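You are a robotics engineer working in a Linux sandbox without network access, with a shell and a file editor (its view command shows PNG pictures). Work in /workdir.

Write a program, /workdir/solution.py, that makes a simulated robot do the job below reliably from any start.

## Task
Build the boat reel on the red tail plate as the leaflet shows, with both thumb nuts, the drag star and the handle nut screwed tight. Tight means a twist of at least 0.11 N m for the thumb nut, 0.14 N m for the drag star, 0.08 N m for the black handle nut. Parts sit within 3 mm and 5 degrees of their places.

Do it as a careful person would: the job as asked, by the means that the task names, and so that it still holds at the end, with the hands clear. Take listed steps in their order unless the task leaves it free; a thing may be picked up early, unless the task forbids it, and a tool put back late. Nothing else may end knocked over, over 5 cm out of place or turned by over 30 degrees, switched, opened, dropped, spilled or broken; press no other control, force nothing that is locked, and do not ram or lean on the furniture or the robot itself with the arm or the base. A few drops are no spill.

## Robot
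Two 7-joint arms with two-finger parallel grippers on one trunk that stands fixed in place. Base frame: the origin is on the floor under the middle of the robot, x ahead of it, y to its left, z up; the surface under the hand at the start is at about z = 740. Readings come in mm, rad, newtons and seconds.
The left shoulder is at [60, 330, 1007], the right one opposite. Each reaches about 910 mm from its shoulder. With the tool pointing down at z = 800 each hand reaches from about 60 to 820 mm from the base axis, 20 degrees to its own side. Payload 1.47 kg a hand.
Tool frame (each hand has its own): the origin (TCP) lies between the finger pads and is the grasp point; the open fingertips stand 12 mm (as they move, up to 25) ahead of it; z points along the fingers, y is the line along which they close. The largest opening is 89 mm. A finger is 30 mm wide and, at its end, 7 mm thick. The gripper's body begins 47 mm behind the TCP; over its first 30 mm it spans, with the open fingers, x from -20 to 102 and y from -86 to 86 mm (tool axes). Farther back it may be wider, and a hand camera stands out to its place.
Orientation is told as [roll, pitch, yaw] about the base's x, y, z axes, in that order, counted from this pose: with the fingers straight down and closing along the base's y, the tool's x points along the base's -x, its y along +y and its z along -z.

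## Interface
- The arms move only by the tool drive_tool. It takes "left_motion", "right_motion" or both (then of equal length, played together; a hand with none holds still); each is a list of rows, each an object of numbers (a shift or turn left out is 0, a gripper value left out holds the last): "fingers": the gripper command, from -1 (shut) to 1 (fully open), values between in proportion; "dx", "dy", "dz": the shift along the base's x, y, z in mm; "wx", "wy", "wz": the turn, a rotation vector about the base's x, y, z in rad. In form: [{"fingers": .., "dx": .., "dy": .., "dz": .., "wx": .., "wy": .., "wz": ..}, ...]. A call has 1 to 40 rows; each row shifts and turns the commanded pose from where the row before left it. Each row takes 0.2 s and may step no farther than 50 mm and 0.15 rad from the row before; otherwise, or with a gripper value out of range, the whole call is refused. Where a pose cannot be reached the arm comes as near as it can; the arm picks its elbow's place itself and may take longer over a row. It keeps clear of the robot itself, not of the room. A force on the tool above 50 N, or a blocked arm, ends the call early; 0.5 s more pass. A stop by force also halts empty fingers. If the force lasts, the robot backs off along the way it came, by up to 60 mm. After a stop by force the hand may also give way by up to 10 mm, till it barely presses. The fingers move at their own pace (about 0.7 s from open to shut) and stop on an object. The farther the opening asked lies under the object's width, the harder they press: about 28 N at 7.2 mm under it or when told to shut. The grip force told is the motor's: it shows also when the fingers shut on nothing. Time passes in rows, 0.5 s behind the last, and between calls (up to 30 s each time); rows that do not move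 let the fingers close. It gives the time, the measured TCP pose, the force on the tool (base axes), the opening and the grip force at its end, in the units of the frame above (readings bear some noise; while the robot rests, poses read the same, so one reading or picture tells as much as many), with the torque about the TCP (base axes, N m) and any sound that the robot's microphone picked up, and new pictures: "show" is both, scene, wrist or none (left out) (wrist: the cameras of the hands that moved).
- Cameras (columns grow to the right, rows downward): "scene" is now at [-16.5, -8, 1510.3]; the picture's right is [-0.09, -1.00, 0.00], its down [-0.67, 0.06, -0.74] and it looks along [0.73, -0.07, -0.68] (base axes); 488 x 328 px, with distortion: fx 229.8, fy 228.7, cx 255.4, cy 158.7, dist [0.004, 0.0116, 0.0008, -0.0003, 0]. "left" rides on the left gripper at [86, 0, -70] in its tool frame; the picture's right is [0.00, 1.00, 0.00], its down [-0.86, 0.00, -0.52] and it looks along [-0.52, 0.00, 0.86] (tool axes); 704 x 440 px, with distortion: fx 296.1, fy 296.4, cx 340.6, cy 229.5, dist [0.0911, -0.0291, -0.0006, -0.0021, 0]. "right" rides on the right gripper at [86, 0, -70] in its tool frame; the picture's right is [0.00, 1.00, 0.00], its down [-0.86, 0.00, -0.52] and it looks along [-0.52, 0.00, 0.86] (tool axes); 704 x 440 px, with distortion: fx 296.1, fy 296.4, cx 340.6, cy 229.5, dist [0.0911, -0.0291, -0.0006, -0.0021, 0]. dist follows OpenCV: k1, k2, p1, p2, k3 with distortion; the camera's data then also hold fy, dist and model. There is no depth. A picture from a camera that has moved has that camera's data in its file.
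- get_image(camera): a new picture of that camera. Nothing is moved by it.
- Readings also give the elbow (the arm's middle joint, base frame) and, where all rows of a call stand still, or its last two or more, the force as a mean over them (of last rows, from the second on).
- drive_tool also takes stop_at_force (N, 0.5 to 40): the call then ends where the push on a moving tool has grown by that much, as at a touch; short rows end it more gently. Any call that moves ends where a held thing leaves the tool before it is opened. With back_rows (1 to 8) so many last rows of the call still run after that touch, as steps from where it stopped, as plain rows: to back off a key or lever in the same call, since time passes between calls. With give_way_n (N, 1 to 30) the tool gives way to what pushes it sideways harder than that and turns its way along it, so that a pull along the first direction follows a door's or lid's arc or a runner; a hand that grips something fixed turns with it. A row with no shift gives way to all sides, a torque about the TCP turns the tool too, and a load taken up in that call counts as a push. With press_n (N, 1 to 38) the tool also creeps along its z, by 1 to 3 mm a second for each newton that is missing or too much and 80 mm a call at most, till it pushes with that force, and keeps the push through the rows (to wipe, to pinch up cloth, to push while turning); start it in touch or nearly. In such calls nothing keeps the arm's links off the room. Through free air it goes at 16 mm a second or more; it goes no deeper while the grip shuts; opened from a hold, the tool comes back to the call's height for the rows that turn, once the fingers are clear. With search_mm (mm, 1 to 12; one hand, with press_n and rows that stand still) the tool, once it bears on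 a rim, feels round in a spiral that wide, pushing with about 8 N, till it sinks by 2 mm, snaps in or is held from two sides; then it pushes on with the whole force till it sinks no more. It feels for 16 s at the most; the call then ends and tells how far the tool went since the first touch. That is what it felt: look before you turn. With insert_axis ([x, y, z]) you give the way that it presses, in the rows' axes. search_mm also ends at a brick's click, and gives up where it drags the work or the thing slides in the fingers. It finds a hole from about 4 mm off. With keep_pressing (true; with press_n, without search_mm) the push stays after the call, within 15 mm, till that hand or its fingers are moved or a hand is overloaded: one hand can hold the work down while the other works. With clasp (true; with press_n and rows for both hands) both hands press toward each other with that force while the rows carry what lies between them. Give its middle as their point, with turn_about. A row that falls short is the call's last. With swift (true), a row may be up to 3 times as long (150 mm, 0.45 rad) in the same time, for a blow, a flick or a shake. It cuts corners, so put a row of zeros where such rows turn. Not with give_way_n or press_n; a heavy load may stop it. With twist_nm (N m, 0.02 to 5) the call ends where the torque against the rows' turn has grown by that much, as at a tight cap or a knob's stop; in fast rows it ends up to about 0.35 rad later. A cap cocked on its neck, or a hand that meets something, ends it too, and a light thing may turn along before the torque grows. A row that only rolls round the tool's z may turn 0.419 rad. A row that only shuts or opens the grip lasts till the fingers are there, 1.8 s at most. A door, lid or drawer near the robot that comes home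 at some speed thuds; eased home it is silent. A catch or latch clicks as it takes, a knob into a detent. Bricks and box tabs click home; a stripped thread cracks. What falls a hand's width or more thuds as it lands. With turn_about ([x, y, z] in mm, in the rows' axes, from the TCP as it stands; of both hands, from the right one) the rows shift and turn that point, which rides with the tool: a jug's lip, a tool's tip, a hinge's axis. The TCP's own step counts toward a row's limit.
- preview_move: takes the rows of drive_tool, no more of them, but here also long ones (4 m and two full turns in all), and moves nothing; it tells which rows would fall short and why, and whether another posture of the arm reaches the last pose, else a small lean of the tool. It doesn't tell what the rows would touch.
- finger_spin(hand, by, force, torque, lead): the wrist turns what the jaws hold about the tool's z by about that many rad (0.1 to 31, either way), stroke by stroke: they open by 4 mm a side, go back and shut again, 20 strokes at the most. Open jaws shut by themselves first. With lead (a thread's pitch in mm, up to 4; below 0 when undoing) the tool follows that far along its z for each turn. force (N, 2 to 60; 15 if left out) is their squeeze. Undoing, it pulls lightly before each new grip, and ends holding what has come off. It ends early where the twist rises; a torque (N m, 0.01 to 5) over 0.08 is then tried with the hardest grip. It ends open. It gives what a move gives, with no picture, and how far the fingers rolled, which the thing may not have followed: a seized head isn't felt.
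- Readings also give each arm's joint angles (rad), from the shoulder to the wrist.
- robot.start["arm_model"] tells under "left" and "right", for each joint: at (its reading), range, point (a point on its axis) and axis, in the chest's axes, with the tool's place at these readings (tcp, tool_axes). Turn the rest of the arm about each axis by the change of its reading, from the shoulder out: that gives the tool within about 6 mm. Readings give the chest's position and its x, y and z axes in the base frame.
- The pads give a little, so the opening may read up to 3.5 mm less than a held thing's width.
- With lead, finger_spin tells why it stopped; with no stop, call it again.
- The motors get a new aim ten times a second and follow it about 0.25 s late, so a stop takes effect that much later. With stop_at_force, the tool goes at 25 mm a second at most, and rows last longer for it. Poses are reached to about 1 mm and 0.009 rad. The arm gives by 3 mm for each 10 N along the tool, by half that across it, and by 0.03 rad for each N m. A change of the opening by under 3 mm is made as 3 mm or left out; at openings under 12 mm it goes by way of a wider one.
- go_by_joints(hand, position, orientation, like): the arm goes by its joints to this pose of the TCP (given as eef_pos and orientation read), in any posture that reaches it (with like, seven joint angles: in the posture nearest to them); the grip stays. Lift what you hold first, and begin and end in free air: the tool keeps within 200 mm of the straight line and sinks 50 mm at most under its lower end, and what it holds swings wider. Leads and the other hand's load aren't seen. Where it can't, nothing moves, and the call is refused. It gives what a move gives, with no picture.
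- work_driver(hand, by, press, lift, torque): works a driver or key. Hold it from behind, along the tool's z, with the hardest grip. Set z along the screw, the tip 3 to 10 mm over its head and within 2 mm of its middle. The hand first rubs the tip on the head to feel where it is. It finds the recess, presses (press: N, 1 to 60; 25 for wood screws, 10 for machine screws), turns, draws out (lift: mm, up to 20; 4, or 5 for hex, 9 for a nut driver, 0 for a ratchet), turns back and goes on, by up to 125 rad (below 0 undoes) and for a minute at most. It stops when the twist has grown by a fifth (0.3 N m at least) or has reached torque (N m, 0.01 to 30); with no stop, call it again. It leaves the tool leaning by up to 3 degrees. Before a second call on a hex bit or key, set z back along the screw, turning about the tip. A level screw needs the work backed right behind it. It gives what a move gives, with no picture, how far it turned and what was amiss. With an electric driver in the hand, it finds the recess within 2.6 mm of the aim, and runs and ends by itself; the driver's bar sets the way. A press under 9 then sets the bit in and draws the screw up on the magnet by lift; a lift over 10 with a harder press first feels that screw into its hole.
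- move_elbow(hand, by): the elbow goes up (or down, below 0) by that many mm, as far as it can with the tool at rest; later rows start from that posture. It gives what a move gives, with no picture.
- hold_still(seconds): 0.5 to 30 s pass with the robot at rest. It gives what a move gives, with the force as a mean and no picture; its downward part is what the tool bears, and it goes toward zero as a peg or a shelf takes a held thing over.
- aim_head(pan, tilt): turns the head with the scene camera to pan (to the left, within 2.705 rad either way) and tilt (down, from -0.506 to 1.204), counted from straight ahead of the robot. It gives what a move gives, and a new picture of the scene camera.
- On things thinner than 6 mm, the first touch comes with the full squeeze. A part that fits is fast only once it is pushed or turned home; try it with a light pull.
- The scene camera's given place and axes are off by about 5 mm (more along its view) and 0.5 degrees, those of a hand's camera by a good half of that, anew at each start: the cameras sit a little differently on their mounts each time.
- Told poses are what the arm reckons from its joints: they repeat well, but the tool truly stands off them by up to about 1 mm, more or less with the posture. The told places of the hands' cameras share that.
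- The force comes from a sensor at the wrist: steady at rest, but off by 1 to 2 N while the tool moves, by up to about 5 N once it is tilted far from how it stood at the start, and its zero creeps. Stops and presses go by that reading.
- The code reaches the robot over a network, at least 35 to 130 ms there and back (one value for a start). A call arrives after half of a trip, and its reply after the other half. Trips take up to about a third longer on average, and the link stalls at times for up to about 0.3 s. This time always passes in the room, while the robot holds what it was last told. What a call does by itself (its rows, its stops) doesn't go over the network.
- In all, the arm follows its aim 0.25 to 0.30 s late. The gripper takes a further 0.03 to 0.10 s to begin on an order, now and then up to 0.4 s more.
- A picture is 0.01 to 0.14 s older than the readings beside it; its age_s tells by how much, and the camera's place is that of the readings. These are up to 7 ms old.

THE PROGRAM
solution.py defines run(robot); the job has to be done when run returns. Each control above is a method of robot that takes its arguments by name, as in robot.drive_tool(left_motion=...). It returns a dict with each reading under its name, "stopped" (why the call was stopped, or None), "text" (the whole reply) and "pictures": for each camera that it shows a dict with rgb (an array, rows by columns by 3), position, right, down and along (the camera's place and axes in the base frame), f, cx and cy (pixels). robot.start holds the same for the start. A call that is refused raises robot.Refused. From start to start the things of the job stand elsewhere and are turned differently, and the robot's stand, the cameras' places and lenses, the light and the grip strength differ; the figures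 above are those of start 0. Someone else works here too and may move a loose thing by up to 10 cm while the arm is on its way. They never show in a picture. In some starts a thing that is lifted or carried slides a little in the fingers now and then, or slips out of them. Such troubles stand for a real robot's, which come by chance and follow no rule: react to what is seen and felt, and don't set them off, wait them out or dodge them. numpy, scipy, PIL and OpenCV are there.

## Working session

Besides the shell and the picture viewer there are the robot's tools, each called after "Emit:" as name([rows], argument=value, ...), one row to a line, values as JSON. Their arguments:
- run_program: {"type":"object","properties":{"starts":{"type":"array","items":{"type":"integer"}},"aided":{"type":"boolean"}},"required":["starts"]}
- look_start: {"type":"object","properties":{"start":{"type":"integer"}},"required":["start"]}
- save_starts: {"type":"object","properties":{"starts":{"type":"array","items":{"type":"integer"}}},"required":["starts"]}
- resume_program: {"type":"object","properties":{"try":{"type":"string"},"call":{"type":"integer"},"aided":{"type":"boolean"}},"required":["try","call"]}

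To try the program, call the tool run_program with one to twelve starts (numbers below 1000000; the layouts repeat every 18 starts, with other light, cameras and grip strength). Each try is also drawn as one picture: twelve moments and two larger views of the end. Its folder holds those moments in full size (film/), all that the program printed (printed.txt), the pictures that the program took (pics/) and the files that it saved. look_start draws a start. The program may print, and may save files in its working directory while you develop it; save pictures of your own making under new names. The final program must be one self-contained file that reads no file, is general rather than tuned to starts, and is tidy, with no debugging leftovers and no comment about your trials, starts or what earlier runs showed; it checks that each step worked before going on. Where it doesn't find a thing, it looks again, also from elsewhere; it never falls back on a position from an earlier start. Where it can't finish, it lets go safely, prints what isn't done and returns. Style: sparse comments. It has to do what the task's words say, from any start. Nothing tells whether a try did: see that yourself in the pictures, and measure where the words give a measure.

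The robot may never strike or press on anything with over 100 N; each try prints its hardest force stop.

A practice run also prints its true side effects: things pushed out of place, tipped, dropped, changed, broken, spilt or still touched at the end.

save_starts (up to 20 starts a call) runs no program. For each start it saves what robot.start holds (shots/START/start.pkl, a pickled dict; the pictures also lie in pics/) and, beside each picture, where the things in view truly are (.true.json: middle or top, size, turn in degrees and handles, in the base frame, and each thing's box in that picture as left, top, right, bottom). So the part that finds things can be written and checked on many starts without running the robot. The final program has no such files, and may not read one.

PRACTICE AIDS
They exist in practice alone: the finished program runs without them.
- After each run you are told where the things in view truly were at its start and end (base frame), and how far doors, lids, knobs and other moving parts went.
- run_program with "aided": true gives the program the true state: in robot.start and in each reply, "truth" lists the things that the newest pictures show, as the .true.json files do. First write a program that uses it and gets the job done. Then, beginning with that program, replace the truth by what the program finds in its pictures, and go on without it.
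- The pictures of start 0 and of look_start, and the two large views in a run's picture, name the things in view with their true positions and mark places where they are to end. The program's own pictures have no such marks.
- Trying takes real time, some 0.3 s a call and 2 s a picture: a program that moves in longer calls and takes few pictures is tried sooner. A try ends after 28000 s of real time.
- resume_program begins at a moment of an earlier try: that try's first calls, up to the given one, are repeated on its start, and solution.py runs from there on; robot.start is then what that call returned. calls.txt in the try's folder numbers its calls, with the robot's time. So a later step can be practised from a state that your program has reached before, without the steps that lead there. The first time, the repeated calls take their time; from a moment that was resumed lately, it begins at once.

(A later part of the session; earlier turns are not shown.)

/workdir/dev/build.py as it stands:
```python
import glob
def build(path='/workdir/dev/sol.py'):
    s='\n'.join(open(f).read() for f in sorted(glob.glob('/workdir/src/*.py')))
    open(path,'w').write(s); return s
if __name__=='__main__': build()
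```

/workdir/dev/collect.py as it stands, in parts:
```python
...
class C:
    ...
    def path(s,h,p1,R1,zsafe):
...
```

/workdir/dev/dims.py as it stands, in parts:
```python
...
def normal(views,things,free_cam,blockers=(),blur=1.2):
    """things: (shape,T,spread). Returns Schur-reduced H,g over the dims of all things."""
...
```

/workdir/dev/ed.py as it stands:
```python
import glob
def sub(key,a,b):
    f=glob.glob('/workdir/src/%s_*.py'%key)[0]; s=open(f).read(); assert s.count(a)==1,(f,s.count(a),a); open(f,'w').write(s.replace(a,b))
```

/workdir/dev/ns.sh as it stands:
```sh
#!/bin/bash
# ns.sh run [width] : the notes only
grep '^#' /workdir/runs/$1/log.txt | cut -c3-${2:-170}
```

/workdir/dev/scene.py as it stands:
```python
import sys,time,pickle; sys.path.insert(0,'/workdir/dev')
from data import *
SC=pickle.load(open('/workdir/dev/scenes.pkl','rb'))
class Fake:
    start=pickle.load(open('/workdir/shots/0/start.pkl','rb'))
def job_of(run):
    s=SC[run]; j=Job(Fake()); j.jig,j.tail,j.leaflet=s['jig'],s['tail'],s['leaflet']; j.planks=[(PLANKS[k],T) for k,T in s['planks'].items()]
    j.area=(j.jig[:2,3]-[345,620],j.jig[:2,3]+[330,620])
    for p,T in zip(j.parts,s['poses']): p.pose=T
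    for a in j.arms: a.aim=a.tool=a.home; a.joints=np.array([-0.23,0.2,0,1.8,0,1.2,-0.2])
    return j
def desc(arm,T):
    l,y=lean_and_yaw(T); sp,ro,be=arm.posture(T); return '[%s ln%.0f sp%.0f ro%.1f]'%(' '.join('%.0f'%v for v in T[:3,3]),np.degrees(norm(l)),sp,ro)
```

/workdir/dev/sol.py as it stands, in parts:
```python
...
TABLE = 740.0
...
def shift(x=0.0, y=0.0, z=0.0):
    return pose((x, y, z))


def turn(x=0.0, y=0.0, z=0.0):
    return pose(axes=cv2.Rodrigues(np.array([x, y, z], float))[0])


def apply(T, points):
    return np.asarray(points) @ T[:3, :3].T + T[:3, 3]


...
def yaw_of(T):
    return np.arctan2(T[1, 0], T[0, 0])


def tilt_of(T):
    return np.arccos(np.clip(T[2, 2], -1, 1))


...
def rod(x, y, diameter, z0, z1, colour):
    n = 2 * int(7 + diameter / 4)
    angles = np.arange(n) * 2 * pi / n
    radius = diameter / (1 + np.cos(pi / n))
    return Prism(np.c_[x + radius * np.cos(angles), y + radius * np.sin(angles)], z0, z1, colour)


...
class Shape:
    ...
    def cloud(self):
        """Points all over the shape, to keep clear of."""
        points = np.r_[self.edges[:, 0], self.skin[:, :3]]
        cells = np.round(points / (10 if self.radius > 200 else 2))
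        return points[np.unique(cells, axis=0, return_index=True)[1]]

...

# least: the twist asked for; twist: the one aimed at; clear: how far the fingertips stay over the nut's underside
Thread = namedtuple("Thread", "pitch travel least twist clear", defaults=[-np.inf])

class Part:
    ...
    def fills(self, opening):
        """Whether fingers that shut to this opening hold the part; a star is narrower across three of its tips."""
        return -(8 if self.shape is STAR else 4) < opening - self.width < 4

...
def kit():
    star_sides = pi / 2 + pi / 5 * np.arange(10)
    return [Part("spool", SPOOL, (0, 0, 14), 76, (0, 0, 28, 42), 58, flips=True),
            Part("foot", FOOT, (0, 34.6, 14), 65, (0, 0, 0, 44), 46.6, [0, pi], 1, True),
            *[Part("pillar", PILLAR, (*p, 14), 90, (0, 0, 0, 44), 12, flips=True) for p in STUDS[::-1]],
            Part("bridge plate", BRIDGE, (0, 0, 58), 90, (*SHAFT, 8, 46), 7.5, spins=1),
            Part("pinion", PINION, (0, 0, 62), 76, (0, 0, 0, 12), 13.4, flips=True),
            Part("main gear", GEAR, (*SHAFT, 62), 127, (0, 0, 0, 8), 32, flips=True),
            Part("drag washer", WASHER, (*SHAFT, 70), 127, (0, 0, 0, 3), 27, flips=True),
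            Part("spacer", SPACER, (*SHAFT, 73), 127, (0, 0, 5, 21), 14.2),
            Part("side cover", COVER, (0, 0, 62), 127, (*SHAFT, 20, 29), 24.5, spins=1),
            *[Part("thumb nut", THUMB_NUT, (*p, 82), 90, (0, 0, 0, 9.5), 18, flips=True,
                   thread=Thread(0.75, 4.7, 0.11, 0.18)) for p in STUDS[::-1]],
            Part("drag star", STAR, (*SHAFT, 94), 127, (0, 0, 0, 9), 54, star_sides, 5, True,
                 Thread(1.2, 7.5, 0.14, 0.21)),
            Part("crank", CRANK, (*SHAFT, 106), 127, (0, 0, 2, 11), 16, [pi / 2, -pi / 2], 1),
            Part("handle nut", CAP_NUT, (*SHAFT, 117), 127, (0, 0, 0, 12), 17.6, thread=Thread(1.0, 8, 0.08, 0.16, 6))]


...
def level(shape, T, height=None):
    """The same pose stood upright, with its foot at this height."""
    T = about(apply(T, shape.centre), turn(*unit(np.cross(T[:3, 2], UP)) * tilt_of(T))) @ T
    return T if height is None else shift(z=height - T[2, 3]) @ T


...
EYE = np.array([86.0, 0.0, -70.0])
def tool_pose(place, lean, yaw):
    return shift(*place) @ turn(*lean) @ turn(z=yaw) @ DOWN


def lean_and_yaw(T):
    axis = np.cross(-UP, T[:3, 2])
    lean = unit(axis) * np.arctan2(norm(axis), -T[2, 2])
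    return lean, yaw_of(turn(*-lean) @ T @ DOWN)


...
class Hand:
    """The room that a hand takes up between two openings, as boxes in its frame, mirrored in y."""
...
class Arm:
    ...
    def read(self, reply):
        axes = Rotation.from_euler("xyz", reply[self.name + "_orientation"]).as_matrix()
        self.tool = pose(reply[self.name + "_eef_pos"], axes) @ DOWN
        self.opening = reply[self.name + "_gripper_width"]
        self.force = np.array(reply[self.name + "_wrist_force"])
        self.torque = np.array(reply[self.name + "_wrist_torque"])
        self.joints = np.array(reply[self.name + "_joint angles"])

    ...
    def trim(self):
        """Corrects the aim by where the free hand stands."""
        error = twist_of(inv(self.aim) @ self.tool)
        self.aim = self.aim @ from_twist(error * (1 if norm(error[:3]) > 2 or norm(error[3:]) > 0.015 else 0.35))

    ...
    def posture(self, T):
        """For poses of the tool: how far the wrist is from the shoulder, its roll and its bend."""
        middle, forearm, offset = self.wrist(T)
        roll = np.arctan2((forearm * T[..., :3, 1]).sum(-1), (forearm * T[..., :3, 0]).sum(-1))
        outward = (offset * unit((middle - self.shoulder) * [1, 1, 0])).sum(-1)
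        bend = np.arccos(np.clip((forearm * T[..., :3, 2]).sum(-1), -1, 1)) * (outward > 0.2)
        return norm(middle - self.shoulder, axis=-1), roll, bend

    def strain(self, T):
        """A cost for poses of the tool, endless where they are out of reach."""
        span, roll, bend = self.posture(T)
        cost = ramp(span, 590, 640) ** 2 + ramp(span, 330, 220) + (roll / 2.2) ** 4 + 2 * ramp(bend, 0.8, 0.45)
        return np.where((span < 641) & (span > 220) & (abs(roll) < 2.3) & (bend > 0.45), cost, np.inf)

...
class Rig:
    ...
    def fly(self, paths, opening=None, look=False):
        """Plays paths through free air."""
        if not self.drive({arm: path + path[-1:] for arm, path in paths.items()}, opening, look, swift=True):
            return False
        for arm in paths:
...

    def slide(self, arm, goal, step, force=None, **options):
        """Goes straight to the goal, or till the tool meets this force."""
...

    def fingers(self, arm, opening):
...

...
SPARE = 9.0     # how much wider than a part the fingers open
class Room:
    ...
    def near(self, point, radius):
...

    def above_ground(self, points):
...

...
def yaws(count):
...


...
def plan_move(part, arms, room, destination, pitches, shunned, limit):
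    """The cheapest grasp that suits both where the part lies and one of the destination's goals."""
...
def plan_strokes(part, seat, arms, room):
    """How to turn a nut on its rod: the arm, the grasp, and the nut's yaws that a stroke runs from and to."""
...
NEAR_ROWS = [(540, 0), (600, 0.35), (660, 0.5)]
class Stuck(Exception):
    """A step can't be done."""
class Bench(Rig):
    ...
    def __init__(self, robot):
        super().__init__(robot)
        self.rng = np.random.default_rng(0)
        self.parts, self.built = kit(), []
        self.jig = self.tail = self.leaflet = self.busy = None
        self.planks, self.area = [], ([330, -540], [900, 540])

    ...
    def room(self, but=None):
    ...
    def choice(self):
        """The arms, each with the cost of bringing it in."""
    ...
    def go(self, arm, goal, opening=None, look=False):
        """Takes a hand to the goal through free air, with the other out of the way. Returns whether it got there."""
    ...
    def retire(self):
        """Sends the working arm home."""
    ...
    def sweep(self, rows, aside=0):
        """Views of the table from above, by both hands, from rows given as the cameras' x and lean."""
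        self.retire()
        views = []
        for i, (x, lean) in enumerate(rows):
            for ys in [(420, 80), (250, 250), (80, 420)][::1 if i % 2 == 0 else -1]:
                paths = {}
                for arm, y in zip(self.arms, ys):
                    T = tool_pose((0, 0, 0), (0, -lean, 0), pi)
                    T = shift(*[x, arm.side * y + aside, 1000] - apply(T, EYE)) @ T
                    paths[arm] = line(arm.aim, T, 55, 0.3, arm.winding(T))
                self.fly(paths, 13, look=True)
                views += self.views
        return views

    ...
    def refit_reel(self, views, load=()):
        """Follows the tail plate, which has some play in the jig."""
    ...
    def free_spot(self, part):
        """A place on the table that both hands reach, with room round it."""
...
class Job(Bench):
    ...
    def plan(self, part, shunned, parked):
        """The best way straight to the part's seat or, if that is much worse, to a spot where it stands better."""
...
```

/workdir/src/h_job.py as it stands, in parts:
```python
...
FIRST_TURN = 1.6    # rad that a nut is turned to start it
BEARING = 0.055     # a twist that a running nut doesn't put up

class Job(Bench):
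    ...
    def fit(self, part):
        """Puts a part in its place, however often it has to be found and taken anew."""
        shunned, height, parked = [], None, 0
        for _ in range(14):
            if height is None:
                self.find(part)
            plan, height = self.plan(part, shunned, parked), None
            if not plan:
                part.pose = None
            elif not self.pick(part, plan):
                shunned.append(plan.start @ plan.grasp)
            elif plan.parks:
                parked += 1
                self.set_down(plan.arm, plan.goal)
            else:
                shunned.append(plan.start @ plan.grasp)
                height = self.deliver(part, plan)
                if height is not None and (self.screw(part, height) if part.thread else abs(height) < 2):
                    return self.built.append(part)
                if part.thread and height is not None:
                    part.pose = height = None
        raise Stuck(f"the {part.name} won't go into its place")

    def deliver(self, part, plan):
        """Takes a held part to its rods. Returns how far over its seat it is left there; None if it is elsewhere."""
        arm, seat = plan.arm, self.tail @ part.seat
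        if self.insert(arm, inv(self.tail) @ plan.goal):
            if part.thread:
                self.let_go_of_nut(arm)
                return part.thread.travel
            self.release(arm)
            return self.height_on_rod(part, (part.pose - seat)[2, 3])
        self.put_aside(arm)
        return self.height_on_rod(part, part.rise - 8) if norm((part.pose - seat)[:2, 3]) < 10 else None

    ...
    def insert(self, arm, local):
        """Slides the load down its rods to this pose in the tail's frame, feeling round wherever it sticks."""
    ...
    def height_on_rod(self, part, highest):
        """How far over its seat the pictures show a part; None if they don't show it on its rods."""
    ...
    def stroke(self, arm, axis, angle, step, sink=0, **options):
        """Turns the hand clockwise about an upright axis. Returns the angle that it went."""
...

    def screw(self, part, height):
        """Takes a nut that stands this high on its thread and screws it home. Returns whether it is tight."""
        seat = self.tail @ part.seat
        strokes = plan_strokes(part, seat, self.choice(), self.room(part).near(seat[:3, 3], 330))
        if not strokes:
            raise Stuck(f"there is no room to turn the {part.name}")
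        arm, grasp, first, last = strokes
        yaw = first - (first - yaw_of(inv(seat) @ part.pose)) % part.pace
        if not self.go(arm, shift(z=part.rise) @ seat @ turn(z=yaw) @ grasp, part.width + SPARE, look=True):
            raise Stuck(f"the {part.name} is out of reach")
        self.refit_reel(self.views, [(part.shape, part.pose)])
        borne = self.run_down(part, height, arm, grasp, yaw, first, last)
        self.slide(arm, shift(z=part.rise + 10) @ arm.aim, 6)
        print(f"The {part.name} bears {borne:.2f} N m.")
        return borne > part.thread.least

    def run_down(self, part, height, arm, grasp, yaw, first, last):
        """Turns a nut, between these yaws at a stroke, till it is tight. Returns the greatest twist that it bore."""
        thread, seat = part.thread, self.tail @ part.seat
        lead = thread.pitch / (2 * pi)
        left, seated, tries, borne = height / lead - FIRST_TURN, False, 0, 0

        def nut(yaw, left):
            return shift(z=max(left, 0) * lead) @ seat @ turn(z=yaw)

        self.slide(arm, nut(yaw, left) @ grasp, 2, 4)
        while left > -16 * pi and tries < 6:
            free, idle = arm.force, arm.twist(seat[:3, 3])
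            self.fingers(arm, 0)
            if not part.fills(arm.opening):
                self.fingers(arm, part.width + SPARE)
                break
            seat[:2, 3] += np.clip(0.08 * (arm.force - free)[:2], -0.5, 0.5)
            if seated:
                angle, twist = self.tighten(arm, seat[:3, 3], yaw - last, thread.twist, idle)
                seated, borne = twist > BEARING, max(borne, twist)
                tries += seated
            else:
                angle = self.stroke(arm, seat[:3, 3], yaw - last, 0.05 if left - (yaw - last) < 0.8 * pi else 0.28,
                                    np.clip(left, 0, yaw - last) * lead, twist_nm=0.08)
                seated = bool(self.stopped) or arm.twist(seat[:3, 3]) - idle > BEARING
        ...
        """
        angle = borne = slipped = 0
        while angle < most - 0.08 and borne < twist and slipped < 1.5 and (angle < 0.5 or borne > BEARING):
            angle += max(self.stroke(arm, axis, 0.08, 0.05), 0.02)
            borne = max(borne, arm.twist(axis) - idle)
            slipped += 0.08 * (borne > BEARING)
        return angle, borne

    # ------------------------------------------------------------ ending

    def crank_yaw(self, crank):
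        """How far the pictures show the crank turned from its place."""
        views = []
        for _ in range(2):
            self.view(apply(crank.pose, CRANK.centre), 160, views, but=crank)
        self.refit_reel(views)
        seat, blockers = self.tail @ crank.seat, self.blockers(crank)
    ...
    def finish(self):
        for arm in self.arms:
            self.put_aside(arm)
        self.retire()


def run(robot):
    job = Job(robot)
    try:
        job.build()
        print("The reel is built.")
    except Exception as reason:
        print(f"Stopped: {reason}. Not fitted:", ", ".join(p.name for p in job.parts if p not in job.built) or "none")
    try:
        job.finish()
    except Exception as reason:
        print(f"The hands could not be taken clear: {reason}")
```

```bash
cd /workdir; cp -r src /tmp/src_022; cat > /tmp/e1.py <<'E'
import sys; sys.path.insert(0,'/workdir/dev')
from ed import sub
s=open('/workdir/src/h_job.py').read()
a=s.index('    def screw(self'); b=s.index('    # ------------------------------------------------------------ ending')
new='''    def screw(self, part, height):
        """Screws home a nut that stands this high on its thread. Returns whether it has stayed on its rod."""
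        for _ in range(3):
            if self.run_down(part, height, *self.reach_for_nut(part)):
                return True
            height = self.height_on_rod(part, part.thread.travel)
            if height is None:
                return False
            height -= 1.5
        self.loose.append(part)
        return True

    def reach_for_nut(self, part):
        """Brings a hand over a nut. Returns the arm, its grasp, its yaw, and the yaws that a stroke runs between."""
        seat = self.tail @ part.seat
        strokes = plan_strokes(part, seat, self.choice(), self.room(part).near(seat[:3, 3], 330))
        if not strokes:
            raise Stuck(f"there is no room to turn the {part.name}")
        arm, grasp, first, last = strokes
        yaw = first - (first - yaw_of(inv(seat) @ part.pose)) % part.pace
        if not self.go(arm, shift(z=part.rise) @ seat @ turn(z=yaw) @ grasp, part.width + SPARE, look=True):
            raise Stuck(f"the {part.name} is out of reach")
        self.refit_reel(self.views, [(part.shape, part.pose)])
        return arm, grasp, yaw, first, last

    def run_down(self, part, height, arm, grasp, yaw, first, last):
        """Turns a nut home, stroke by stroke. Returns whether it bore the twist that makes it tight."""
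        thread, seat = part.thread, self.tail @ part.seat
        left, firm, extra = 2 * pi * thread.turns * height / thread.travel - FIRST_TURN, False, 0
        self.slide(arm, seat @ turn(z=yaw) @ grasp, 2, 4)
        while firm or left > -6 * pi:
            free, idle = arm.force, arm.twist(seat[:3, 3])
            self.fingers(arm, 0)
            if not part.fills(arm.opening):
                self.fingers(arm, part.width + SPARE)
                break
            seat[:2, 3] += np.clip(0.08 * (arm.force - free)[:2], -0.5, 0.5)
            if firm:
                angle, twist = self.tighten(arm, seat[:3, 3], min(yaw - last, LAST_TURN), thread.twist, idle)
                firm = twist > BEARING
                extra = firm * (extra + angle if twist < thread.twist else LAST_TURN)
            else:
                step = 0.05 if left - (yaw - last) < 0.5 * pi else 0.28
                angle = self.stroke(arm, seat[:3, 3], yaw - last, step, twist_nm=thread.least + 0.02)
                firm = bool(self.stopped)
            left, yaw, bound = left - angle, yaw - angle, arm.force
            self.fingers(arm, part.width + SPARE)
            if extra > LAST_TURN - 0.2:
                break
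            seat[:2, 3] += np.clip(0.05 * (bound - arm.force)[:2], -0.5, 0.5)
            back = (first - yaw) // part.pace * part.pace * (not firm or yaw - last < LAST_TURN)
            arm.trim()
            self.fly({arm: [seat @ turn(z=yaw + u * back) @ grasp for u in np.linspace(0, 1, int(back / 0.36) + 2)]})
            yaw += back
        part.pose = self.tail @ part.seat @ turn(z=yaw)
        self.slide(arm, shift(z=part.rise + 10) @ arm.aim, 6)
        return extra > 0

    def tighten(self, arm, axis, most, twist, idle):
        """Turns a nut on in short steps, till it bears this twist at rest or the pads have slipped round it.

        A stop by twist springs back and eases the nut. Returns the angle and the greatest twist.
        """
        angle = borne = 0
        while angle < most - 0.08 and borne < twist and (angle < 0.6 or borne > BEARING):
            angle += max(self.stroke(arm, axis, 0.08, 0.05), 0.02)
            borne = max(borne, arm.twist(axis) - idle)
        return angle, borne

'''
open('/workdir/src/h_job.py','w').write(s[:a]+new+s[b:])
sub('h','''BEARING = 0.055 ''','''LAST_TURN = 1.7     # rad that the hand turns on, at most, once a nut has borne its twist
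BEARING = 0.055 ''')
sub('h','''                if part.thread and height is not None:
                    part.pose = height = None
''','''                if part.thread:
                    height = None
''')
sub('h','''        print("The reel is built.")''','''        print("The reel is built.", *[f"The {part.name} isn't tight." for part in job.loose])''')
sub('g','self.parts, self.built = kit(), []','self.parts, self.built, self.loose = kit(), [], []')
sub('b','''# least: the twist asked for; twist: the one aimed at; clear: how far the fingertips stay over the nut's underside
Thread = namedtuple("Thread", "pitch travel least twist clear", defaults=[-np.inf])''','''# least: the twist asked for; twist: the one aimed at; clear: how far the fingertips stay over the nut's seat
Thread = namedtuple("Thread", "turns travel least twist clear", defaults=[-np.inf])''')
sub('b','Thread(0.75, 4.7, 0.11, 0.18)','Thread(6, 4.7, 0.11, 0.2)')
sub('b','Thread(1.2, 7.5, 0.14, 0.21)','Thread(6, 7.5, 0.14, 0.21)')
sub('b','Thread(1.0, 8, 0.08, 0.16, 6)','Thread(7, 8, 0.08, 0.16, 6)')
# sweeps clear the reel
sub('g','''        self.retire()
        views = []
        for i, (x, lean) in enumerate(rows):''','''        self.retire()
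        views, height = [], max([1000] + [apply(p.pose, p.shape.corners)[:, 2].max() + 165 for p in self.built])
        for i, (x, lean) in enumerate(rows):''')
sub('g','arm.side * y + aside, 1000]','arm.side * y + aside, height]')
E
python3 /tmp/e1.py; python3 dev/build.py; cat > /tmp/sw.py <<'E'
import sys; sys.path.insert(0,'/workdir/dev')
from scene import *
j=job_of('007_start14')
for height in (1000,1030,1060):
  for x,lean in [*NEAR_ROWS,(705,0.5),(805,0.5)]:
    o=[]
    for y in (420,250,80):
      for aside in (45,-45):
        arm=j.arms[0]; T=tool_pose((0,0,0),(0,-lean,0),pi); T=shift(*[x,y+aside,height]-apply(T,EYE))@T
        sp,ro,be=arm.posture(T); o.append('%.0f/%.2f'%(sp,be))
    print(height,x,lean,'low %.0f'%apply(T,Hand(13,13).corners)[:,2].min(),'tcp x %.0f'%T[0,3],*o)
E
python3 /tmp/sw.py
```

```text
1000 540 0 low 905 tcp x 454 381/1.20 363/1.20 362/1.20 378/1.20 405/1.21 450/1.24
1000 600 0.35 low 876 tcp x 543 365/0.68 346/0.65 345/0.65 362/0.68 392/0.73 438/0.81
1000 660 0.5 low 868 tcp x 618 401/0.49 382/0.43 381/0.43 398/0.48 427/0.56 470/0.67
1000 705 0.5 low 868 tcp x 663 443/0.53 426/0.48 425/0.48 440/0.52 466/0.60 506/0.71
1000 805 0.5 low 868 tcp x 763 538/0.68 524/0.64 524/0.64 536/0.68 557/0.75 592/0.87
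1030 540 0 low 935 tcp x 454 395/1.29 378/1.29 377/1.29 392/1.29 419/1.30 462/1.32
1030 600 0.35 low 906 tcp x 543 375/0.77 356/0.74 355/0.74 372/0.77 401/0.81 446/0.89
1030 660 0.5 low 898 tcp x 618 407/0.57 389/0.52 388/0.52 404/0.56 432/0.63 475/0.74
1030 705 0.5 low 898 tcp x 663 449/0.60 432/0.56 431/0.56 446/0.60 471/0.67 511/0.77
1030 805 0.5 low 898 tcp x 763 543/0.75 529/0.71 529/0.70 541/0.74 562/0.81 596/0.94
1060 540 0 low 965 tcp x 454 411/1.38 395/1.38 394/1.38 408/1.38 434/1.38 476/1.40
1060 600 0.35 low 936 tcp x 543 386/0.86 368/0.84 367/0.83 384/0.86 412/0.90 456/0.97
1060 660 0.5 low 928 tcp x 618 415/0.65 398/0.60 397/0.60 413/0.64 440/0.70 482/0.81
1060 705 0.5 low 928 tcp x 663 456/0.68 440/0.64 439/0.64 454/0.67 479/0.74 518/0.84
1060 805 0.5 low 928 tcp x 763 549/0.82 536/0.78 535/0.77 547/0.81 568/0.88 602/1.01
```

```bash
cd /workdir; cat > /tmp/e2.py <<'E'
import sys; sys.path.insert(0,'/workdir/dev')
from ed import sub
sub('b','''        self.settles = 0 if spins == 1 else np.degrees(np.arctan2(width / 2, shape.centre[2])) * 0.6
''','''        base = norm(shape.prisms[0].corners[:, :2], axis=1).max()
        self.settles = 0 if spins == 1 else max(np.degrees(np.arctan2(base, shape.centre[2])) - 16, 0)   # from this tilt
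''')
sub('f','''    closings = np.arange(24) * pi / 12 if part.closing is None else part.closing
    for (arm, extra), start, closing in itertools.product(arms, starts, closings):
''','''    closings = np.arange(24) * pi / 12 if part.closing is None else part.closing
    if not part.spins:
        starts = [T @ turn(z=np.arctan2(T[2, 1], T[2, 0])) for T in starts]
    for (arm, extra), start, closing in itertools.product(arms, starts, closings):
''')
E
python3 /tmp/e2.py; python3 dev/build.py; cat > /tmp/pk.py <<'E'
import sys; sys.path.insert(0,'/workdir/dev')
from scene import *
import sol
rng=np.random.default_rng(int(sys.argv[1]))
def lying(p,tilt,xy,yaw):
    T=turn(z=yaw)@turn(y=np.radians(tilt))@turn(z=rng.uniform(0,6.3)*(not p.spins))
    return shift(*(np.array(xy)-apply(T,p.shape.centre)[:2]),740-apply(T,p.shape.cloud)[:,2].min())@T
def show(P,p):
    return 'None' if not P else '%s%s c%.0f ln%.0f>%.0f t%.0f'%(P.arm.name[0],'P' if P.parks else 'D',P.cost,np.degrees(norm(lean_and_yaw(P.start@P.grasp)[0])),np.degrees(norm(lean_and_yaw(P.goal@P.grasp)[0])),np.degrees(tilt_of(P.goal)))
for k,tilt in eval(sys.argv[2]):
  for rep in range(int(sys.argv[3])):
    j=job_of(['007_start14','007_start9','007_start1','007_start8'][rep%4]); p=j.parts[k]
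    for q in j.parts[:k]: q.pose=j.tail@q.seat; j.built.append(q)
    room=j.room(p)
    while True:
        xy=rng.uniform([430,-480],[780,480])
        if norm(room.cloud[:,:2]-xy,axis=1).min()>25+p.shape.radius and room.above_ground(np.array([[*xy,740.]]))>-1: break
    p.pose=lying(p,tilt,xy,rng.uniform(0,6.3)); o=[]; t=time.time(); parked=0
    for n in range(8):
        P=j.plan(p,[],parked); o.append(show(P,p))
        if not P or not P.parks: break
        parked+=1; c=apply(P.goal,p.shape.centre); a=np.degrees(tilt_of(P.goal))
        if a<50: p.pose=level(p.shape,P.goal,TABLE)
        else: p.pose=lying(p,104.5 if k==8 else 90,c[:2],np.arctan2(P.goal[1,2],P.goal[0,2])+rng.normal()*0.1)
    print(p.name,tilt,xy.round(),'%.0fs'%(time.time()-t),' | '.join(o),flush=True)
E
python3 - <<'E'
import sys; sys.path.insert(0,'/workdir/dev')
from sol import *
print([(p.name,round(p.settles)) for p in kit()])
E
python3 /tmp/pk.py 0 "[(8,104.5)]" 16
```

```text
[('spool', 38), ('foot', 0), ('pillar', 0), ('pillar', 0), ('bridge plate', 0), ('pinion', 32), ('main gear', 60), ('drag washer', 68), ('spacer', 33), ('side cover', 0), ('thumb nut', 46), ('thumb nut', 46), ('drag star', 65), ('crank', 0), ('handle nut', 34)]
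spacer 104.5 [ 444. -464.] 8s rP c15 ln3>12 t90 | lP c14 ln3>12 t90 | lP c14 ln4>18 t90 | lP c15 ln4>18 t90 | lP c14 ln3>12 t90 | lP c14 ln4>18 t90 | lP c15 ln4>18 t90 | lP c14 ln4>18 t90
spacer 104.5 [779. 462.] 1s lD c11 ln49>55 t0
spacer 104.5 [600. 374.] 8s lP c14 ln3>12 t90 | rP c15 ln4>18 t90 | rP c15 ln4>18 t90 | rP c15 ln4>18 t90 | rP c15 ln4>18 t90 | rP c14 ln2>12 t90 | lP c14 ln2>12 t90 | rP c14 ln2>12 t90
spacer 104.5 [ 511. -430.] 8s rP c15 ln4>18 t90 | rP c15 ln4>18 t90 | lP c14 ln2>12 t90 | lP c15 ln3>18 t90 | lP c15 ln4>18 t90 | lP c15 ln4>18 t90 | lP c15 ln3>18 t90 | lP c14 ln2>12 t90
spacer 104.5 [679. 415.] 9s lP c14 ln3>12 t90 | rP c15 ln4>18 t90 | rP c14 ln3>12 t90 | rP c15 ln3>18 t90 | rP c15 ln4>18 t90 | rP c15 ln4>18 t90 | rP c14 ln2>12 t90 | rP c14 ln2>12 t90
spacer 104.5 [585. 414.] 2s lP c14 ln3>12 t90 | rP c15 ln3>18 t90 | lD c11 ln50>55 t0
spacer 104.5 [ 755. -417.] 8s rP c15 ln3>18 t90 | lP c15 ln4>18 t90 | lP c14 ln2>12 t90 | lP c15 ln4>18 t90 | lP c14 ln2>12 t90 | lP c15 ln4>18 t90 | lP c15 ln4>18 t90 | lP c15 ln4>18 t90
spacer 104.5 [ 748. -439.] 8s rP c16 ln3>18 t90 | lP c14 ln3>12 t90 | lP c14 ln3>12 t90 | lP c15 ln9>6 t90 | lP c14 ln3>12 t90 | lP c15 ln9>6 t90 | lP c14 ln3>12 t90 | lP c14 ln3>12 t90
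spacer 104.5 [732. 366.] 8s lP c14 ln2>12 t90 | lP c14 ln2>12 t90 | lP c15 ln4>18 t90 | lP c14 ln4>18 t90 | lP c14 ln4>18 t90 | lP c15 ln4>18 t90 | lP c15 ln4>18 t90 | lP c15 ln4>18 t90
spacer 104.5 [461. 463.] 5s lP c15 ln4>18 t90 | lP c14 ln4>18 t90 | lP c15 ln4>18 t90 | lP c14 ln4>18 t90 | rP c14 ln2>12 t90 | lD c11 ln49>55 t0
spacer 104.5 [455.  -0.] 1s rD c11 ln49>55 t0
spacer 104.5 [ 566. -420.] 9s rP c14 ln3>18 t90 | rP c15 ln4>18 t90 | lP c14 ln2>12 t90 | lP c14 ln2>12 t90 | lP c14 ln2>12 t90 | lP c14 ln3>18 t90 | lP c15 ln4>18 t90 | lP c15 ln4>18 t90
spacer 104.5 [767. 289.] 9s lP c14 ln2>12 t90 | lP c15 ln4>18 t90 | lP c15 ln4>18 t90 | lP c14 ln4>18 t90 | rP c14 ln2>12 t90 | rP c14 ln4>18 t90 | lP c14 ln2>12 t90 | lP c15 ln4>18 t90
spacer 104.5 [543. 285.] 4s lP c14 ln2>12 t90 | lP c14 ln4>18 t90 | lP c15 ln4>18 t90 | rP c14 ln4>18 t90 | lD c11 ln49>55 t0
spacer 104.5 [774. 330.] 8s lP c14 ln3>12 t90 | lP c15 ln4>18 t90 | rP c14 ln2>12 t90 | rP c14 ln3>12 t90 | lP c14 ln2>12 t90 | lP c15 ln4>18 t90 | lP c14 ln4>18 t90 | rP c14 ln3>12 t90
spacer 104.5 [ 635. -362.] 8s rP c15 ln3>12 t90 | lP c14 ln3>12 t90 | lP c15 ln9>6 t90 | lP c14 ln3>12 t90 | rP c15 ln3>12 t90 | lP c14 ln3>12 t90 | lP c14 ln3>12 t90 | rP c15 ln3>12 t90
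```

```bash
cd /workdir; cat > /tmp/sp4.py <<'E'
import sys; sys.path.insert(0,'/workdir/dev')
from scene import *
j=job_of('007_start14'); arm=j.arms[0]
for lean in (48,54,60):
  print('lean',lean)
  for x in (380,420,460,500,600,700):
    o=[]
    for y in range(-400,401,100):
        best=[]
        for sgn in (1,):
            tools=shift(x,y,752)@yaws(32)@turn(y=sgn*np.radians(lean))@DOWN@shift(z=-25)
            if apply(tools[0],EYE)[2]<apply(tools[0],EYE*[-1,1,1])[2]: tools=tools@turn(z=pi)
            c=arm.strain(tools)+arm.strain(shift(z=60)@tools)
            o.append('%4.1f(%2d)'%(c.min(),np.isfinite(c).sum()))
    print(x,*o)
E
python3 /tmp/sp4.py
```

```text
lean 48
380  0.6( 5)  0.8( 9)  1.2(12)  1.6( 9)  2.0( 2)  inf( 0)  inf( 0)  inf( 0)  inf( 0)
420  1.0( 5)  0.7( 9)  1.2(11)  1.6(10)  1.9( 6)  inf( 0)  inf( 0)  inf( 0)  inf( 0)
460  1.5( 4)  0.7( 8)  1.0(11)  1.4(14)  1.8( 8)  2.0( 3)  inf( 0)  inf( 0)  inf( 0)
500  2.9( 2)  0.5( 6)  0.9(10)  1.3(12)  1.6(10)  1.9( 6)  2.1( 2)  inf( 0)  inf( 0)
600  inf( 0)  1.4( 4)  0.7( 8)  0.9(10)  1.2(12)  1.4(14)  1.5(10)  1.6( 9)  1.6(10)
700  inf( 0)  inf( 0)  1.5( 4)  0.6( 6)  0.7( 8)  1.0(10)  1.1(10)  1.1(12)  1.1(12)
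lean 54
380  0.8( 6)  1.1( 8)  1.6(12)  2.0( 7)  inf( 0)  inf( 0)  inf( 0)  inf( 0)  inf( 0)
420  1.2( 5)  1.0( 8)  1.5(10)  1.9(10)  inf( 0)  inf( 0)  inf( 0)  inf( 0)  inf( 0)
460  1.6( 4)  0.9( 8)  1.3(10)  1.8(13)  inf( 0)  inf( 0)  inf( 0)  inf( 0)  inf( 0)
500  2.6( 3)  0.7( 6)  1.2(10)  1.6(12)  2.0( 9)  inf( 0)  inf( 0)  inf( 0)  inf( 0)
600  inf( 0)  1.5( 4)  0.9( 8)  1.2(10)  1.5(11)  1.8(13)  1.9( 9)  2.0( 8)  2.0( 8)
700  inf( 0)  inf( 0)  1.7( 4)  0.8( 6)  1.0( 8)  1.2(10)  1.4(10)  1.5(10)  1.4(12)
lean 60
380  0.9( 6)  1.3( 8)  1.8(11)  inf( 0)  inf( 0)  inf( 0)  inf( 0)  inf( 0)  inf( 0)
420  1.3( 5)  1.2( 8)  1.7(10)  2.2( 6)  inf( 0)  inf( 0)  inf( 0)  inf( 0)  inf( 0)
460  1.8( 4)  1.1( 8)  1.5( 9)  2.0(10)  inf( 0)  inf( 0)  inf( 0)  inf( 0)  inf( 0)
500  2.9( 2)  1.0( 6)  1.4( 9)  1.8(11)  inf( 0)  inf( 0)  inf( 0)  inf( 0)  inf( 0)
600  inf( 0)  1.6( 4)  1.1( 8)  1.4( 9)  1.7(10)  2.0(10)  3.7( 1)  inf( 0)  inf( 0)
700  inf( 0)  inf( 0)  1.8( 4)  1.0( 6)  1.2( 8)  1.4( 8)  1.6(10)  1.7(10)  1.7( 9)
```

```bash
cd /workdir; cat > /tmp/e3.py <<'E'
import sys; sys.path.insert(0,'/workdir/dev')
from ed import sub
sub('h','''        staged = plan_move(part, self.choice(), room, partial(to_table, part, spot, room.near(spot, 330)),
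                           np.radians(np.arange(-180, 180, 6)), shunned, direct.cost - 7 if direct else 35)
        if staged:
            staged.parks = True
        return staged or direct
''','''        best, limit = direct, direct.cost - 7 if direct else 35
        for aside in (0, 250, -250):
            spot = self.free_spot(part, aside)
            staged = plan_move(part, self.choice(), room, partial(to_table, part, spot, room.near(spot, 330)),
                               np.radians(np.arange(-180, 180, 6)), shunned, limit)
            if staged:
                best, staged.parks, limit = staged, True, staged.cost - 2
                if tilt_of(staged.goal) < 1:
                    break
        return best
''')
sub('g','''    def free_spot(self, part):
        """A place on the table that both hands reach, with room round it."""
        spots = np.mgrid[390:500:15, -200:201:20, TABLE:TABLE + 1].reshape(3, -1).T
''','''    def free_spot(self, part, aside=0):
        """A place on the table near the robot, about this far to its left, with room round it."""
        spots = np.mgrid[390:500:15, aside - 200:aside + 201:20, TABLE:TABLE + 1].reshape(3, -1).T
''')
sub('g','norm(spots[:, :2] - [450, 0], axis=1))]','norm(spots[:, :2] - [450, aside], axis=1))]')
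E
python3 /tmp/e3.py; python3 dev/build.py; python3 /tmp/pk.py 0 "[(8,104.5)]" 16
```

```text
spacer 104.5 [ 444. -464.] 2s rP c8 ln15>60 t30 | rD c1 ln0>0 t0
spacer 104.5 [620. 418.] 2s lD c11 ln49>55 t0
spacer 104.5 [ 440. -361.] 2s rP c10 ln15>60 t30 | rD c1 ln0>0 t0
spacer 104.5 [779. 462.] 3s lP c9 ln15>60 t30 | lD c1 ln5>5 t0
spacer 104.5 [600. 374.] 2s lP c8 ln15>60 t30 | lD c1 ln0>0 t0
spacer 104.5 [567. 375.] 3s lP c8 ln15>60 t30 | rD c1 ln5>5 t0
spacer 104.5 [459. 319.] 2s rD c10 ln49>55 t0
spacer 104.5 [ 737. -424.] 2s rD c11 ln49>55 t0
spacer 104.5 [462.  77.] 5s lP c15 ln4>18 t90 | rP c8 ln15>60 t30 | rD c1 ln0>0 t0
spacer 104.5 [ 558. -379.] 2s rD c11 ln49>55 t0
spacer 104.5 [584. 436.] 2s lP c14 ln2>12 t90 | rD c11 ln49>55 t0
spacer 104.5 [755. 449.] 4s lP c15 ln3>18 t90 | rP c8 ln15>60 t30 | lD c1 ln5>5 t0
spacer 104.5 [482. 454.] 3s lP c8 ln15>60 t30 | lD c1 ln0>0 t0
spacer 104.5 [711. 407.] 2s lD c11 ln49>55 t0
spacer 104.5 [585. 414.] 2s lP c8 ln15>60 t30 | lD c1 ln0>0 t0
spacer 104.5 [ 645. -453.] 2s rD c11 ln50>55 t0
```

```bash
cd /workdir; awk '/FIT spacer/{f=1} /FIT side cover/{f=0} f' runs/022_start57/log.txt | grep -E '^#|stopped|left the' | cut -c1-210 | head -40; echo; dev/ns.sh 022_start63 | grep -B6 -A8 -E 'GO FAILED' | cut -c1-170 | head -70
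```

```text
# FIT spacer call 142
# INSPECT 1s spacer True [728.5 -97.3 752.8] t33 y-2
# PLAN 1s spacer right  c1.3 [726 -95 778 ln15 sp587 ro1.4] [686 -34 857 ln45 sp532 ro1.6] goal z824 t0 tipz 15.5
# PICK True
# GRIP moved 0.3 0.0 0.0 0.0 0.0 -0.0 e0.55 n28 [689.4 -23.1 896.9] t0 y-16
# REEL [689.9 -1.3 750.8] y-0.5
154 446.4 spacer  {'stop_at_force': 3.5} r[687.1 -36.0 879.3|-0.002 0.784 -1.843] F[2.7 0.2 -1.1] M[-0.02 0.00 0.06] w14.3 g28 ["stopped in row 31 (right hand): the force on the tool changed by as much as was a
# peck h22.0 at 0.7 -0.5 F 2.7 0.2 -1.1 STOP
# peck h-0.3 at 0.6 -0.5 F 2.1 -0.3 3.0 
# INSERT True h-0.3
# HEIGHT -0.3313806664348249 [689.7 -24.3 834.3] t0 y-16

INSERT True h0.1
HEIGHT -1.0190834251358183 [691.0 -49.2 845.4] t0 y-0
FIT pinion call 107
INSPECT 0s pinion True [705.3 427.8 746.0] t0 y129
PLAN 1s pinion left  c2.2 [701 428 770 ln10 sp532 ro-0.3] [690 -45 844 ln10 sp632 ro-0.8] goal z815 t0 tipz 5.0
PICK True
GO FAILED [690 -46 866 ln10 sp635 ro-0.8] -0.11 0.09 -0.16 1.90 0.01 1.15 -0.27
INSERT False h135.2
GRIP moved 0.6 0.6 0.0 -0.0 0.0 0.0 e0.61 n27 [450.1 1.2 771.7] t0 y23
INSPECT 0s pinion True [450.1 -1.3 746.0] t0 y78
PLAN 1s pinion right  c2.1 [450 -1 768 ln0 sp434 ro-0.4] [691 -49 843 ln0 sp620 ro1.2] goal z815 t0 tipz 3.0
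PICK True
GRIP moved -0.3 0.5 0.0 -0.0 -0.0 0.0 e0.38 n28 [690.4 -48.8 841.9] t0 y150
REEL [690.9 -50.2 752.5] y-0.2
peck h-0.0 at -0.1 0.6 F 0.0 -0.3 2.2 
INSERT True h-0.0
HEIGHT 0.37747491271011313 [690.9 -50.2 820.5] t0 y150
FIT main gear call 137
INSPECT 1s main gear True [812.7 -95.5 744.0] t0 y58
PLAN 3s main gear right  c4.8 [811 -96 770 ln25 sp617 ro0.3] [690 -75 845 ln25 sp552 ro1.2] goal z815 t0 tipz 8.0
GO FAILED [791 -107 820 ln25 sp593 ro0.3] -1.03 0.11 0.81 1.91 -0.09 1.15 -0.19
PICK False
INSPECT 1s main gear True [813.0 -95.2 744.0] t0 y66
PLAN 4s main gear right  c5.4 [814 -95 770 ln20 sp636 ro-0.2] [691 -73 845 ln20 sp563 ro1.2] goal z815 t0 tipz 7.0
PICK True
GRIP moved 0.7 -1.4 -0.0 -0.0 -0.0 -0.0 e0.59 n64 [690.6 -71.8 891.4] t0 y135
REEL [691.5 -50.7 752.5] y-0.3
peck h1.2 at 0.5 0.3 F 0.3 0.4 1.0 STOP
INSERT True h1.2
--
GRIP moved 0.0 0.8 0.0 0.0 0.0 0.0 e0.83 n176 [691.3 -49.1 902.6] t0 y-0
REEL [691.9 -50.5 752.5] y-0.5
peck h-0.2 at -0.4 0.2 F 0.2 0.2 0.4 STOP
INSERT True h-0.2
HEIGHT 0.058190494808172843 [691.9 -50.5 829.5] t0 y-0
FIT thumb nut call 198
GO FAILED [703 -417 810 ln6 sp600 ro0.3] -0.19 0.08 -0.08 1.91 0.01 1.15 -0.27
INSPECT 7s thumb nut True [723.8 -438.5 749.6] t89 y4
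PLAN 2s thumb nut right PARK c7.0 [723 -454 771 ln12 sp589 ro-1.1] [440 4 773 ln48 sp411 ro-2.2] goal z744 t30 tipz 15.0
PICK True
GRIP moved 0.9 -0.5 0.0 -0.0 -0.0 0.0 e0.86 n28 [450.5 -0.9 771.5] t30 y26
INSPECT 1s thumb nut True [445.1 2.1 744.8] t0 y165
PLAN 1s thumb nut right  c3.3 [444 2 770 ln10 sp411 ro-1.2] [731 -52 864 ln10 sp632 ro1.0] goal z835 t0 tipz 5.0
PICK True
GRIP moved 0.1 0.1 -0.0 0.0 -0.0 0.0 e0.79 n30 [731.1 -51.7 855.5] t0 y-105
```

```bash
cd /workdir; awk '/FIT pinion/{f=1} /FIT drag washer/{f=0} f' runs/022_start63/log.txt | cut -c1-260 | awk 'NR>10 && NR<32 || NR>52 && NR<72'; echo; dev/ns.sh 022_start57 | grep -B6 -A8 -E 'INSERT False' | cut -c1-170 | head -40
```

```text
# PICK True
115 328.7 pinion  {'swift': True} l[540.1 460.0 979.8|0.006 -0.002 -3.142] F[-0.3 0.0 -0.3] M[0.00 -0.04 0.02] w13.2 g22 
116 332.6 pinion  {'swift': True} l[540.1 459.6 979.5|-0.004 -0.002 3.142] F[-0.3 0.1 -0.3] M[-0.01 -0.04 0.01] w13.2 g22 
117 336.5 pinion  {'swift': True} l[540.1 459.7 979.5|-0.004 -0.002 3.142] F[-0.2 0.1 -0.6] M[-0.01 -0.03 0.01] w13.2 g22 
# GO FAILED [690 -46 866 ln10 sp635 ro-0.8] -0.11 0.09 -0.16 1.90 0.01 1.15 -0.27
# INSERT False h135.2
118 340.7 pinion  {'swift': True} l[451.2 3.8 795.3|0.002 0.175 1.182] F[-0.1 -0.2 -0.3] M[0.03 -0.01 0.01] w13.2 g22 
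# GRIP moved 0.6 0.6 0.0 -0.0 0.0 0.0 e0.61 n27 [450.1 1.2 771.7] t0 y23
119 341.6 pinion   l[451.5 2.7 795.7|0.002 0.174 1.173] F[-0.2 -0.1 -0.2] M[0.01 -0.03 0.02] w13.2 g21 
120 345.3 pinion  {'stop_at_force': 3} l[451.5 2.1 769.8|0.002 0.174 1.173] F[-0.1 -0.3 0.5] M[0.04 -0.02 0.03] w13.2 g22 ["stopped in row 14 (left hand): the force on the tool changed by as much as was asked; the commanded pose now lies on the row's line, as 
121 346.4 pinion   l[451.5 2.1 769.8|0.002 0.174 1.173] F[-0.1 -0.2 -0.1] M[0.03 -0.01 0.02] w22.4 g0 
122 348.6 pinion   l[455.7 11.0 823.9|0.000 0.174 1.173] F[-0.2 0.1 -0.4] M[-0.03 -0.02 0.02] w22.4 g0 
123 350.1 pinion  {'swift': True} l[465.0 23.0 835.4|0.114 -0.456 0.962] F[-0.3 -0.2 -0.4] M[0.05 -0.03 -0.01] w88.8 g0 
124 352.8 pinion  {'swift': True} l[448.5 15.3 803.2|0.234 -0.035 2.854] F[-0.4 0.3 -0.3] M[-0.05 -0.06 0.03] w88.8 g0 
# INSPECT 0s pinion True [450.1 -1.3 746.0] t0 y78
# PLAN 1s pinion right  c2.1 [450 -1 768 ln0 sp434 ro-0.4] [691 -49 843 ln0 sp620 ro1.2] goal z815 t0 tipz 3.0
125 357.6 pinion  {'swift': True} l[540.1 460.6 980.1|-0.001 -0.004 -3.140] F[-0.5 0.1 0.1] M[-0.01 -0.06 0.02] w88.8 g0 
126 360.7 pinion  {'swift': True} r[449.5 0.2 822.8|0.000 0.003 -2.824] F[0.4 0.1 0.1] M[-0.02 0.06 0.00] w24.9 g0 
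127 362.8 pinion  {'stop_at_force': 5} r[449.3 0.5 789.6|0.000 0.003 -2.824] F[0.3 0.1 0.0] M[-0.02 0.05 0.01] w24.9 g0 
128 365.2 pinion  {'stop_at_force': 4} r[448.8 0.6 767.9|0.000 0.003 -2.824] F[0.3 0.0 -0.1] M[0.00 0.05 0.01] w24.9 g0 
129 366.4 pinion   r[449.2 0.6 768.2|0.000 0.003 -2.824] F[0.3 0.2 -0.1] M[-0.02 0.05 0.00] w13.2 g22 
142 407.4 main_gear  {'swift': True} r[539.9 -460.0 980.6|0.003 0.005 3.138] F[0.3 0.1 0.2] M[-0.01 0.05 0.00] w88.8 g0 
# GO FAILED [791 -107 820 ln25 sp593 ro0.3] -1.03 0.11 0.81 1.91 -0.09 1.15 -0.19
# PICK False
143 410.8 main_gear  {'swift': True} r[782.2 -102.2 808.9|-0.333 0.061 2.173] F[0.3 0.0 0.4] M[0.00 0.05 0.00] w88.8 g0 
144 415.1 main_gear  {'swift': True} r[795.4 -119.9 842.7|0.323 -0.136 -0.996] F[0.2 0.1 0.0] M[-0.02 0.02 0.00] w88.8 g0 
# INSPECT 1s main gear True [813.0 -95.2 744.0] t0 y66
# PLAN 4s main gear right  c5.4 [814 -95 770 ln20 sp636 ro-0.2] [691 -73 845 ln20 sp563 ro1.2] goal z815 t0 tipz 7.0
145 422.5 main_gear  {'swift': True} r[794.4 -97.3 822.1|-0.003 0.347 -3.037] F[0.3 0.6 -0.3] M[-0.09 0.03 -0.02] w44.5 g0 
146 424.6 main_gear  {'stop_at_force': 5} r[806.1 -97.1 791.2|-0.003 0.347 -3.037] F[0.3 0.4 -0.3] M[-0.06 0.04 -0.02] w44.5 g0 
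147 427.1 main_gear  {'stop_at_force': 4} r[813.4 -95.7 769.8|0.004 0.353 -3.028] F[0.6 0.3 0.0] M[-0.04 0.09 -0.01] w44.5 g0 
148 428.6 main_gear   r[813.5 -95.7 771.2|0.005 0.354 -3.028] F[0.3 0.5 2.2] M[-0.09 0.04 -0.02] w31.9 g22 
149 430.9 main_gear   r[813.2 -96.4 805.8|0.004 0.353 -3.028] F[0.3 0.0 -0.4] M[-0.02 0.03 0.00] w31.9 g22 
# PICK True
150 434.2 main_gear  {'swift': True} r[690.1 -72.7 917.2|0.005 0.353 -1.828] F[0.8 -0.3 -0.1] M[0.03 0.11 0.06] w31.9 g22 
# GRIP moved 0.7 -1.4 -0.0 -0.0 -0.0 -0.0 e0.59 n64 [690.6 -71.8 891.4] t0 y135
# REEL [691.5 -50.7 752.5] y-0.3
151 435.4 main_gear   r[690.9 -75.1 913.3|0.005 0.353 -1.836] F[0.1 -0.1 -0.2] M[0.00 0.02 0.02] w31.9 g22 
152 436.2 main_gear   r[691.2 -75.0 913.0|-0.004 0.350 -1.840] F[0.4 0.1 -0.3] M[-0.02 0.07 0.04] w31.9 g21 
153 444.8 main_gear  {'stop_at_force': 3.5} r[691.1 -74.3 865.0|-0.004 0.352 -1.840] F[0.3 2.3 0.4] M[0.04 0.01 0.02] w31.9 g22 

peck h15.6 at -0.7 -1.6 F 0.0 -0.5 1.0 STOP
peck h15.5 at -0.2 -2.5 F -0.2 -0.1 1.3 STOP
peck h15.4 at -0.7 -1.1 F -0.3 -0.2 1.5 STOP
peck h15.6 at -0.7 -1.7 F -0.2 -0.3 1.6 STOP
peck h15.2 at 0.9 -2.6 F 0.2 0.0 1.0 STOP
peck h15.1 at -2.0 -0.4 F 0.0 -0.4 1.5 STOP
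INSERT False h79.3
GRIP moved 1.6 0.5 0.0 -0.0 -0.0 -0.1 e0.74 n140 [448.2 0.3 779.4] t0 y135
INSPECT 1s side cover True [449.9 0.9 755.0] t0 y136
PLAN 2s side cover right  c4.2 [478 15 786 ln0 sp466 ro2.2] [680 -30 859 ln0 sp620 ro0.1] goal z813 t0 tipz 21.0
PICK False
INSPECT 1s side cover True [450.1 0.7 755.0] t0 y135
PLAN 2s side cover right  c3.5 [466 20 790 ln15 sp424 ro1.2] [692 -26 863 ln15 sp614 ro-1.4] goal z813 t0 tipz 26.0
PICK True
GRIP moved 0.2 1.1 0.0 0.0 0.0 0.0 e0.79 n140 [690.2 0.0 901.0] t0 y-0
```

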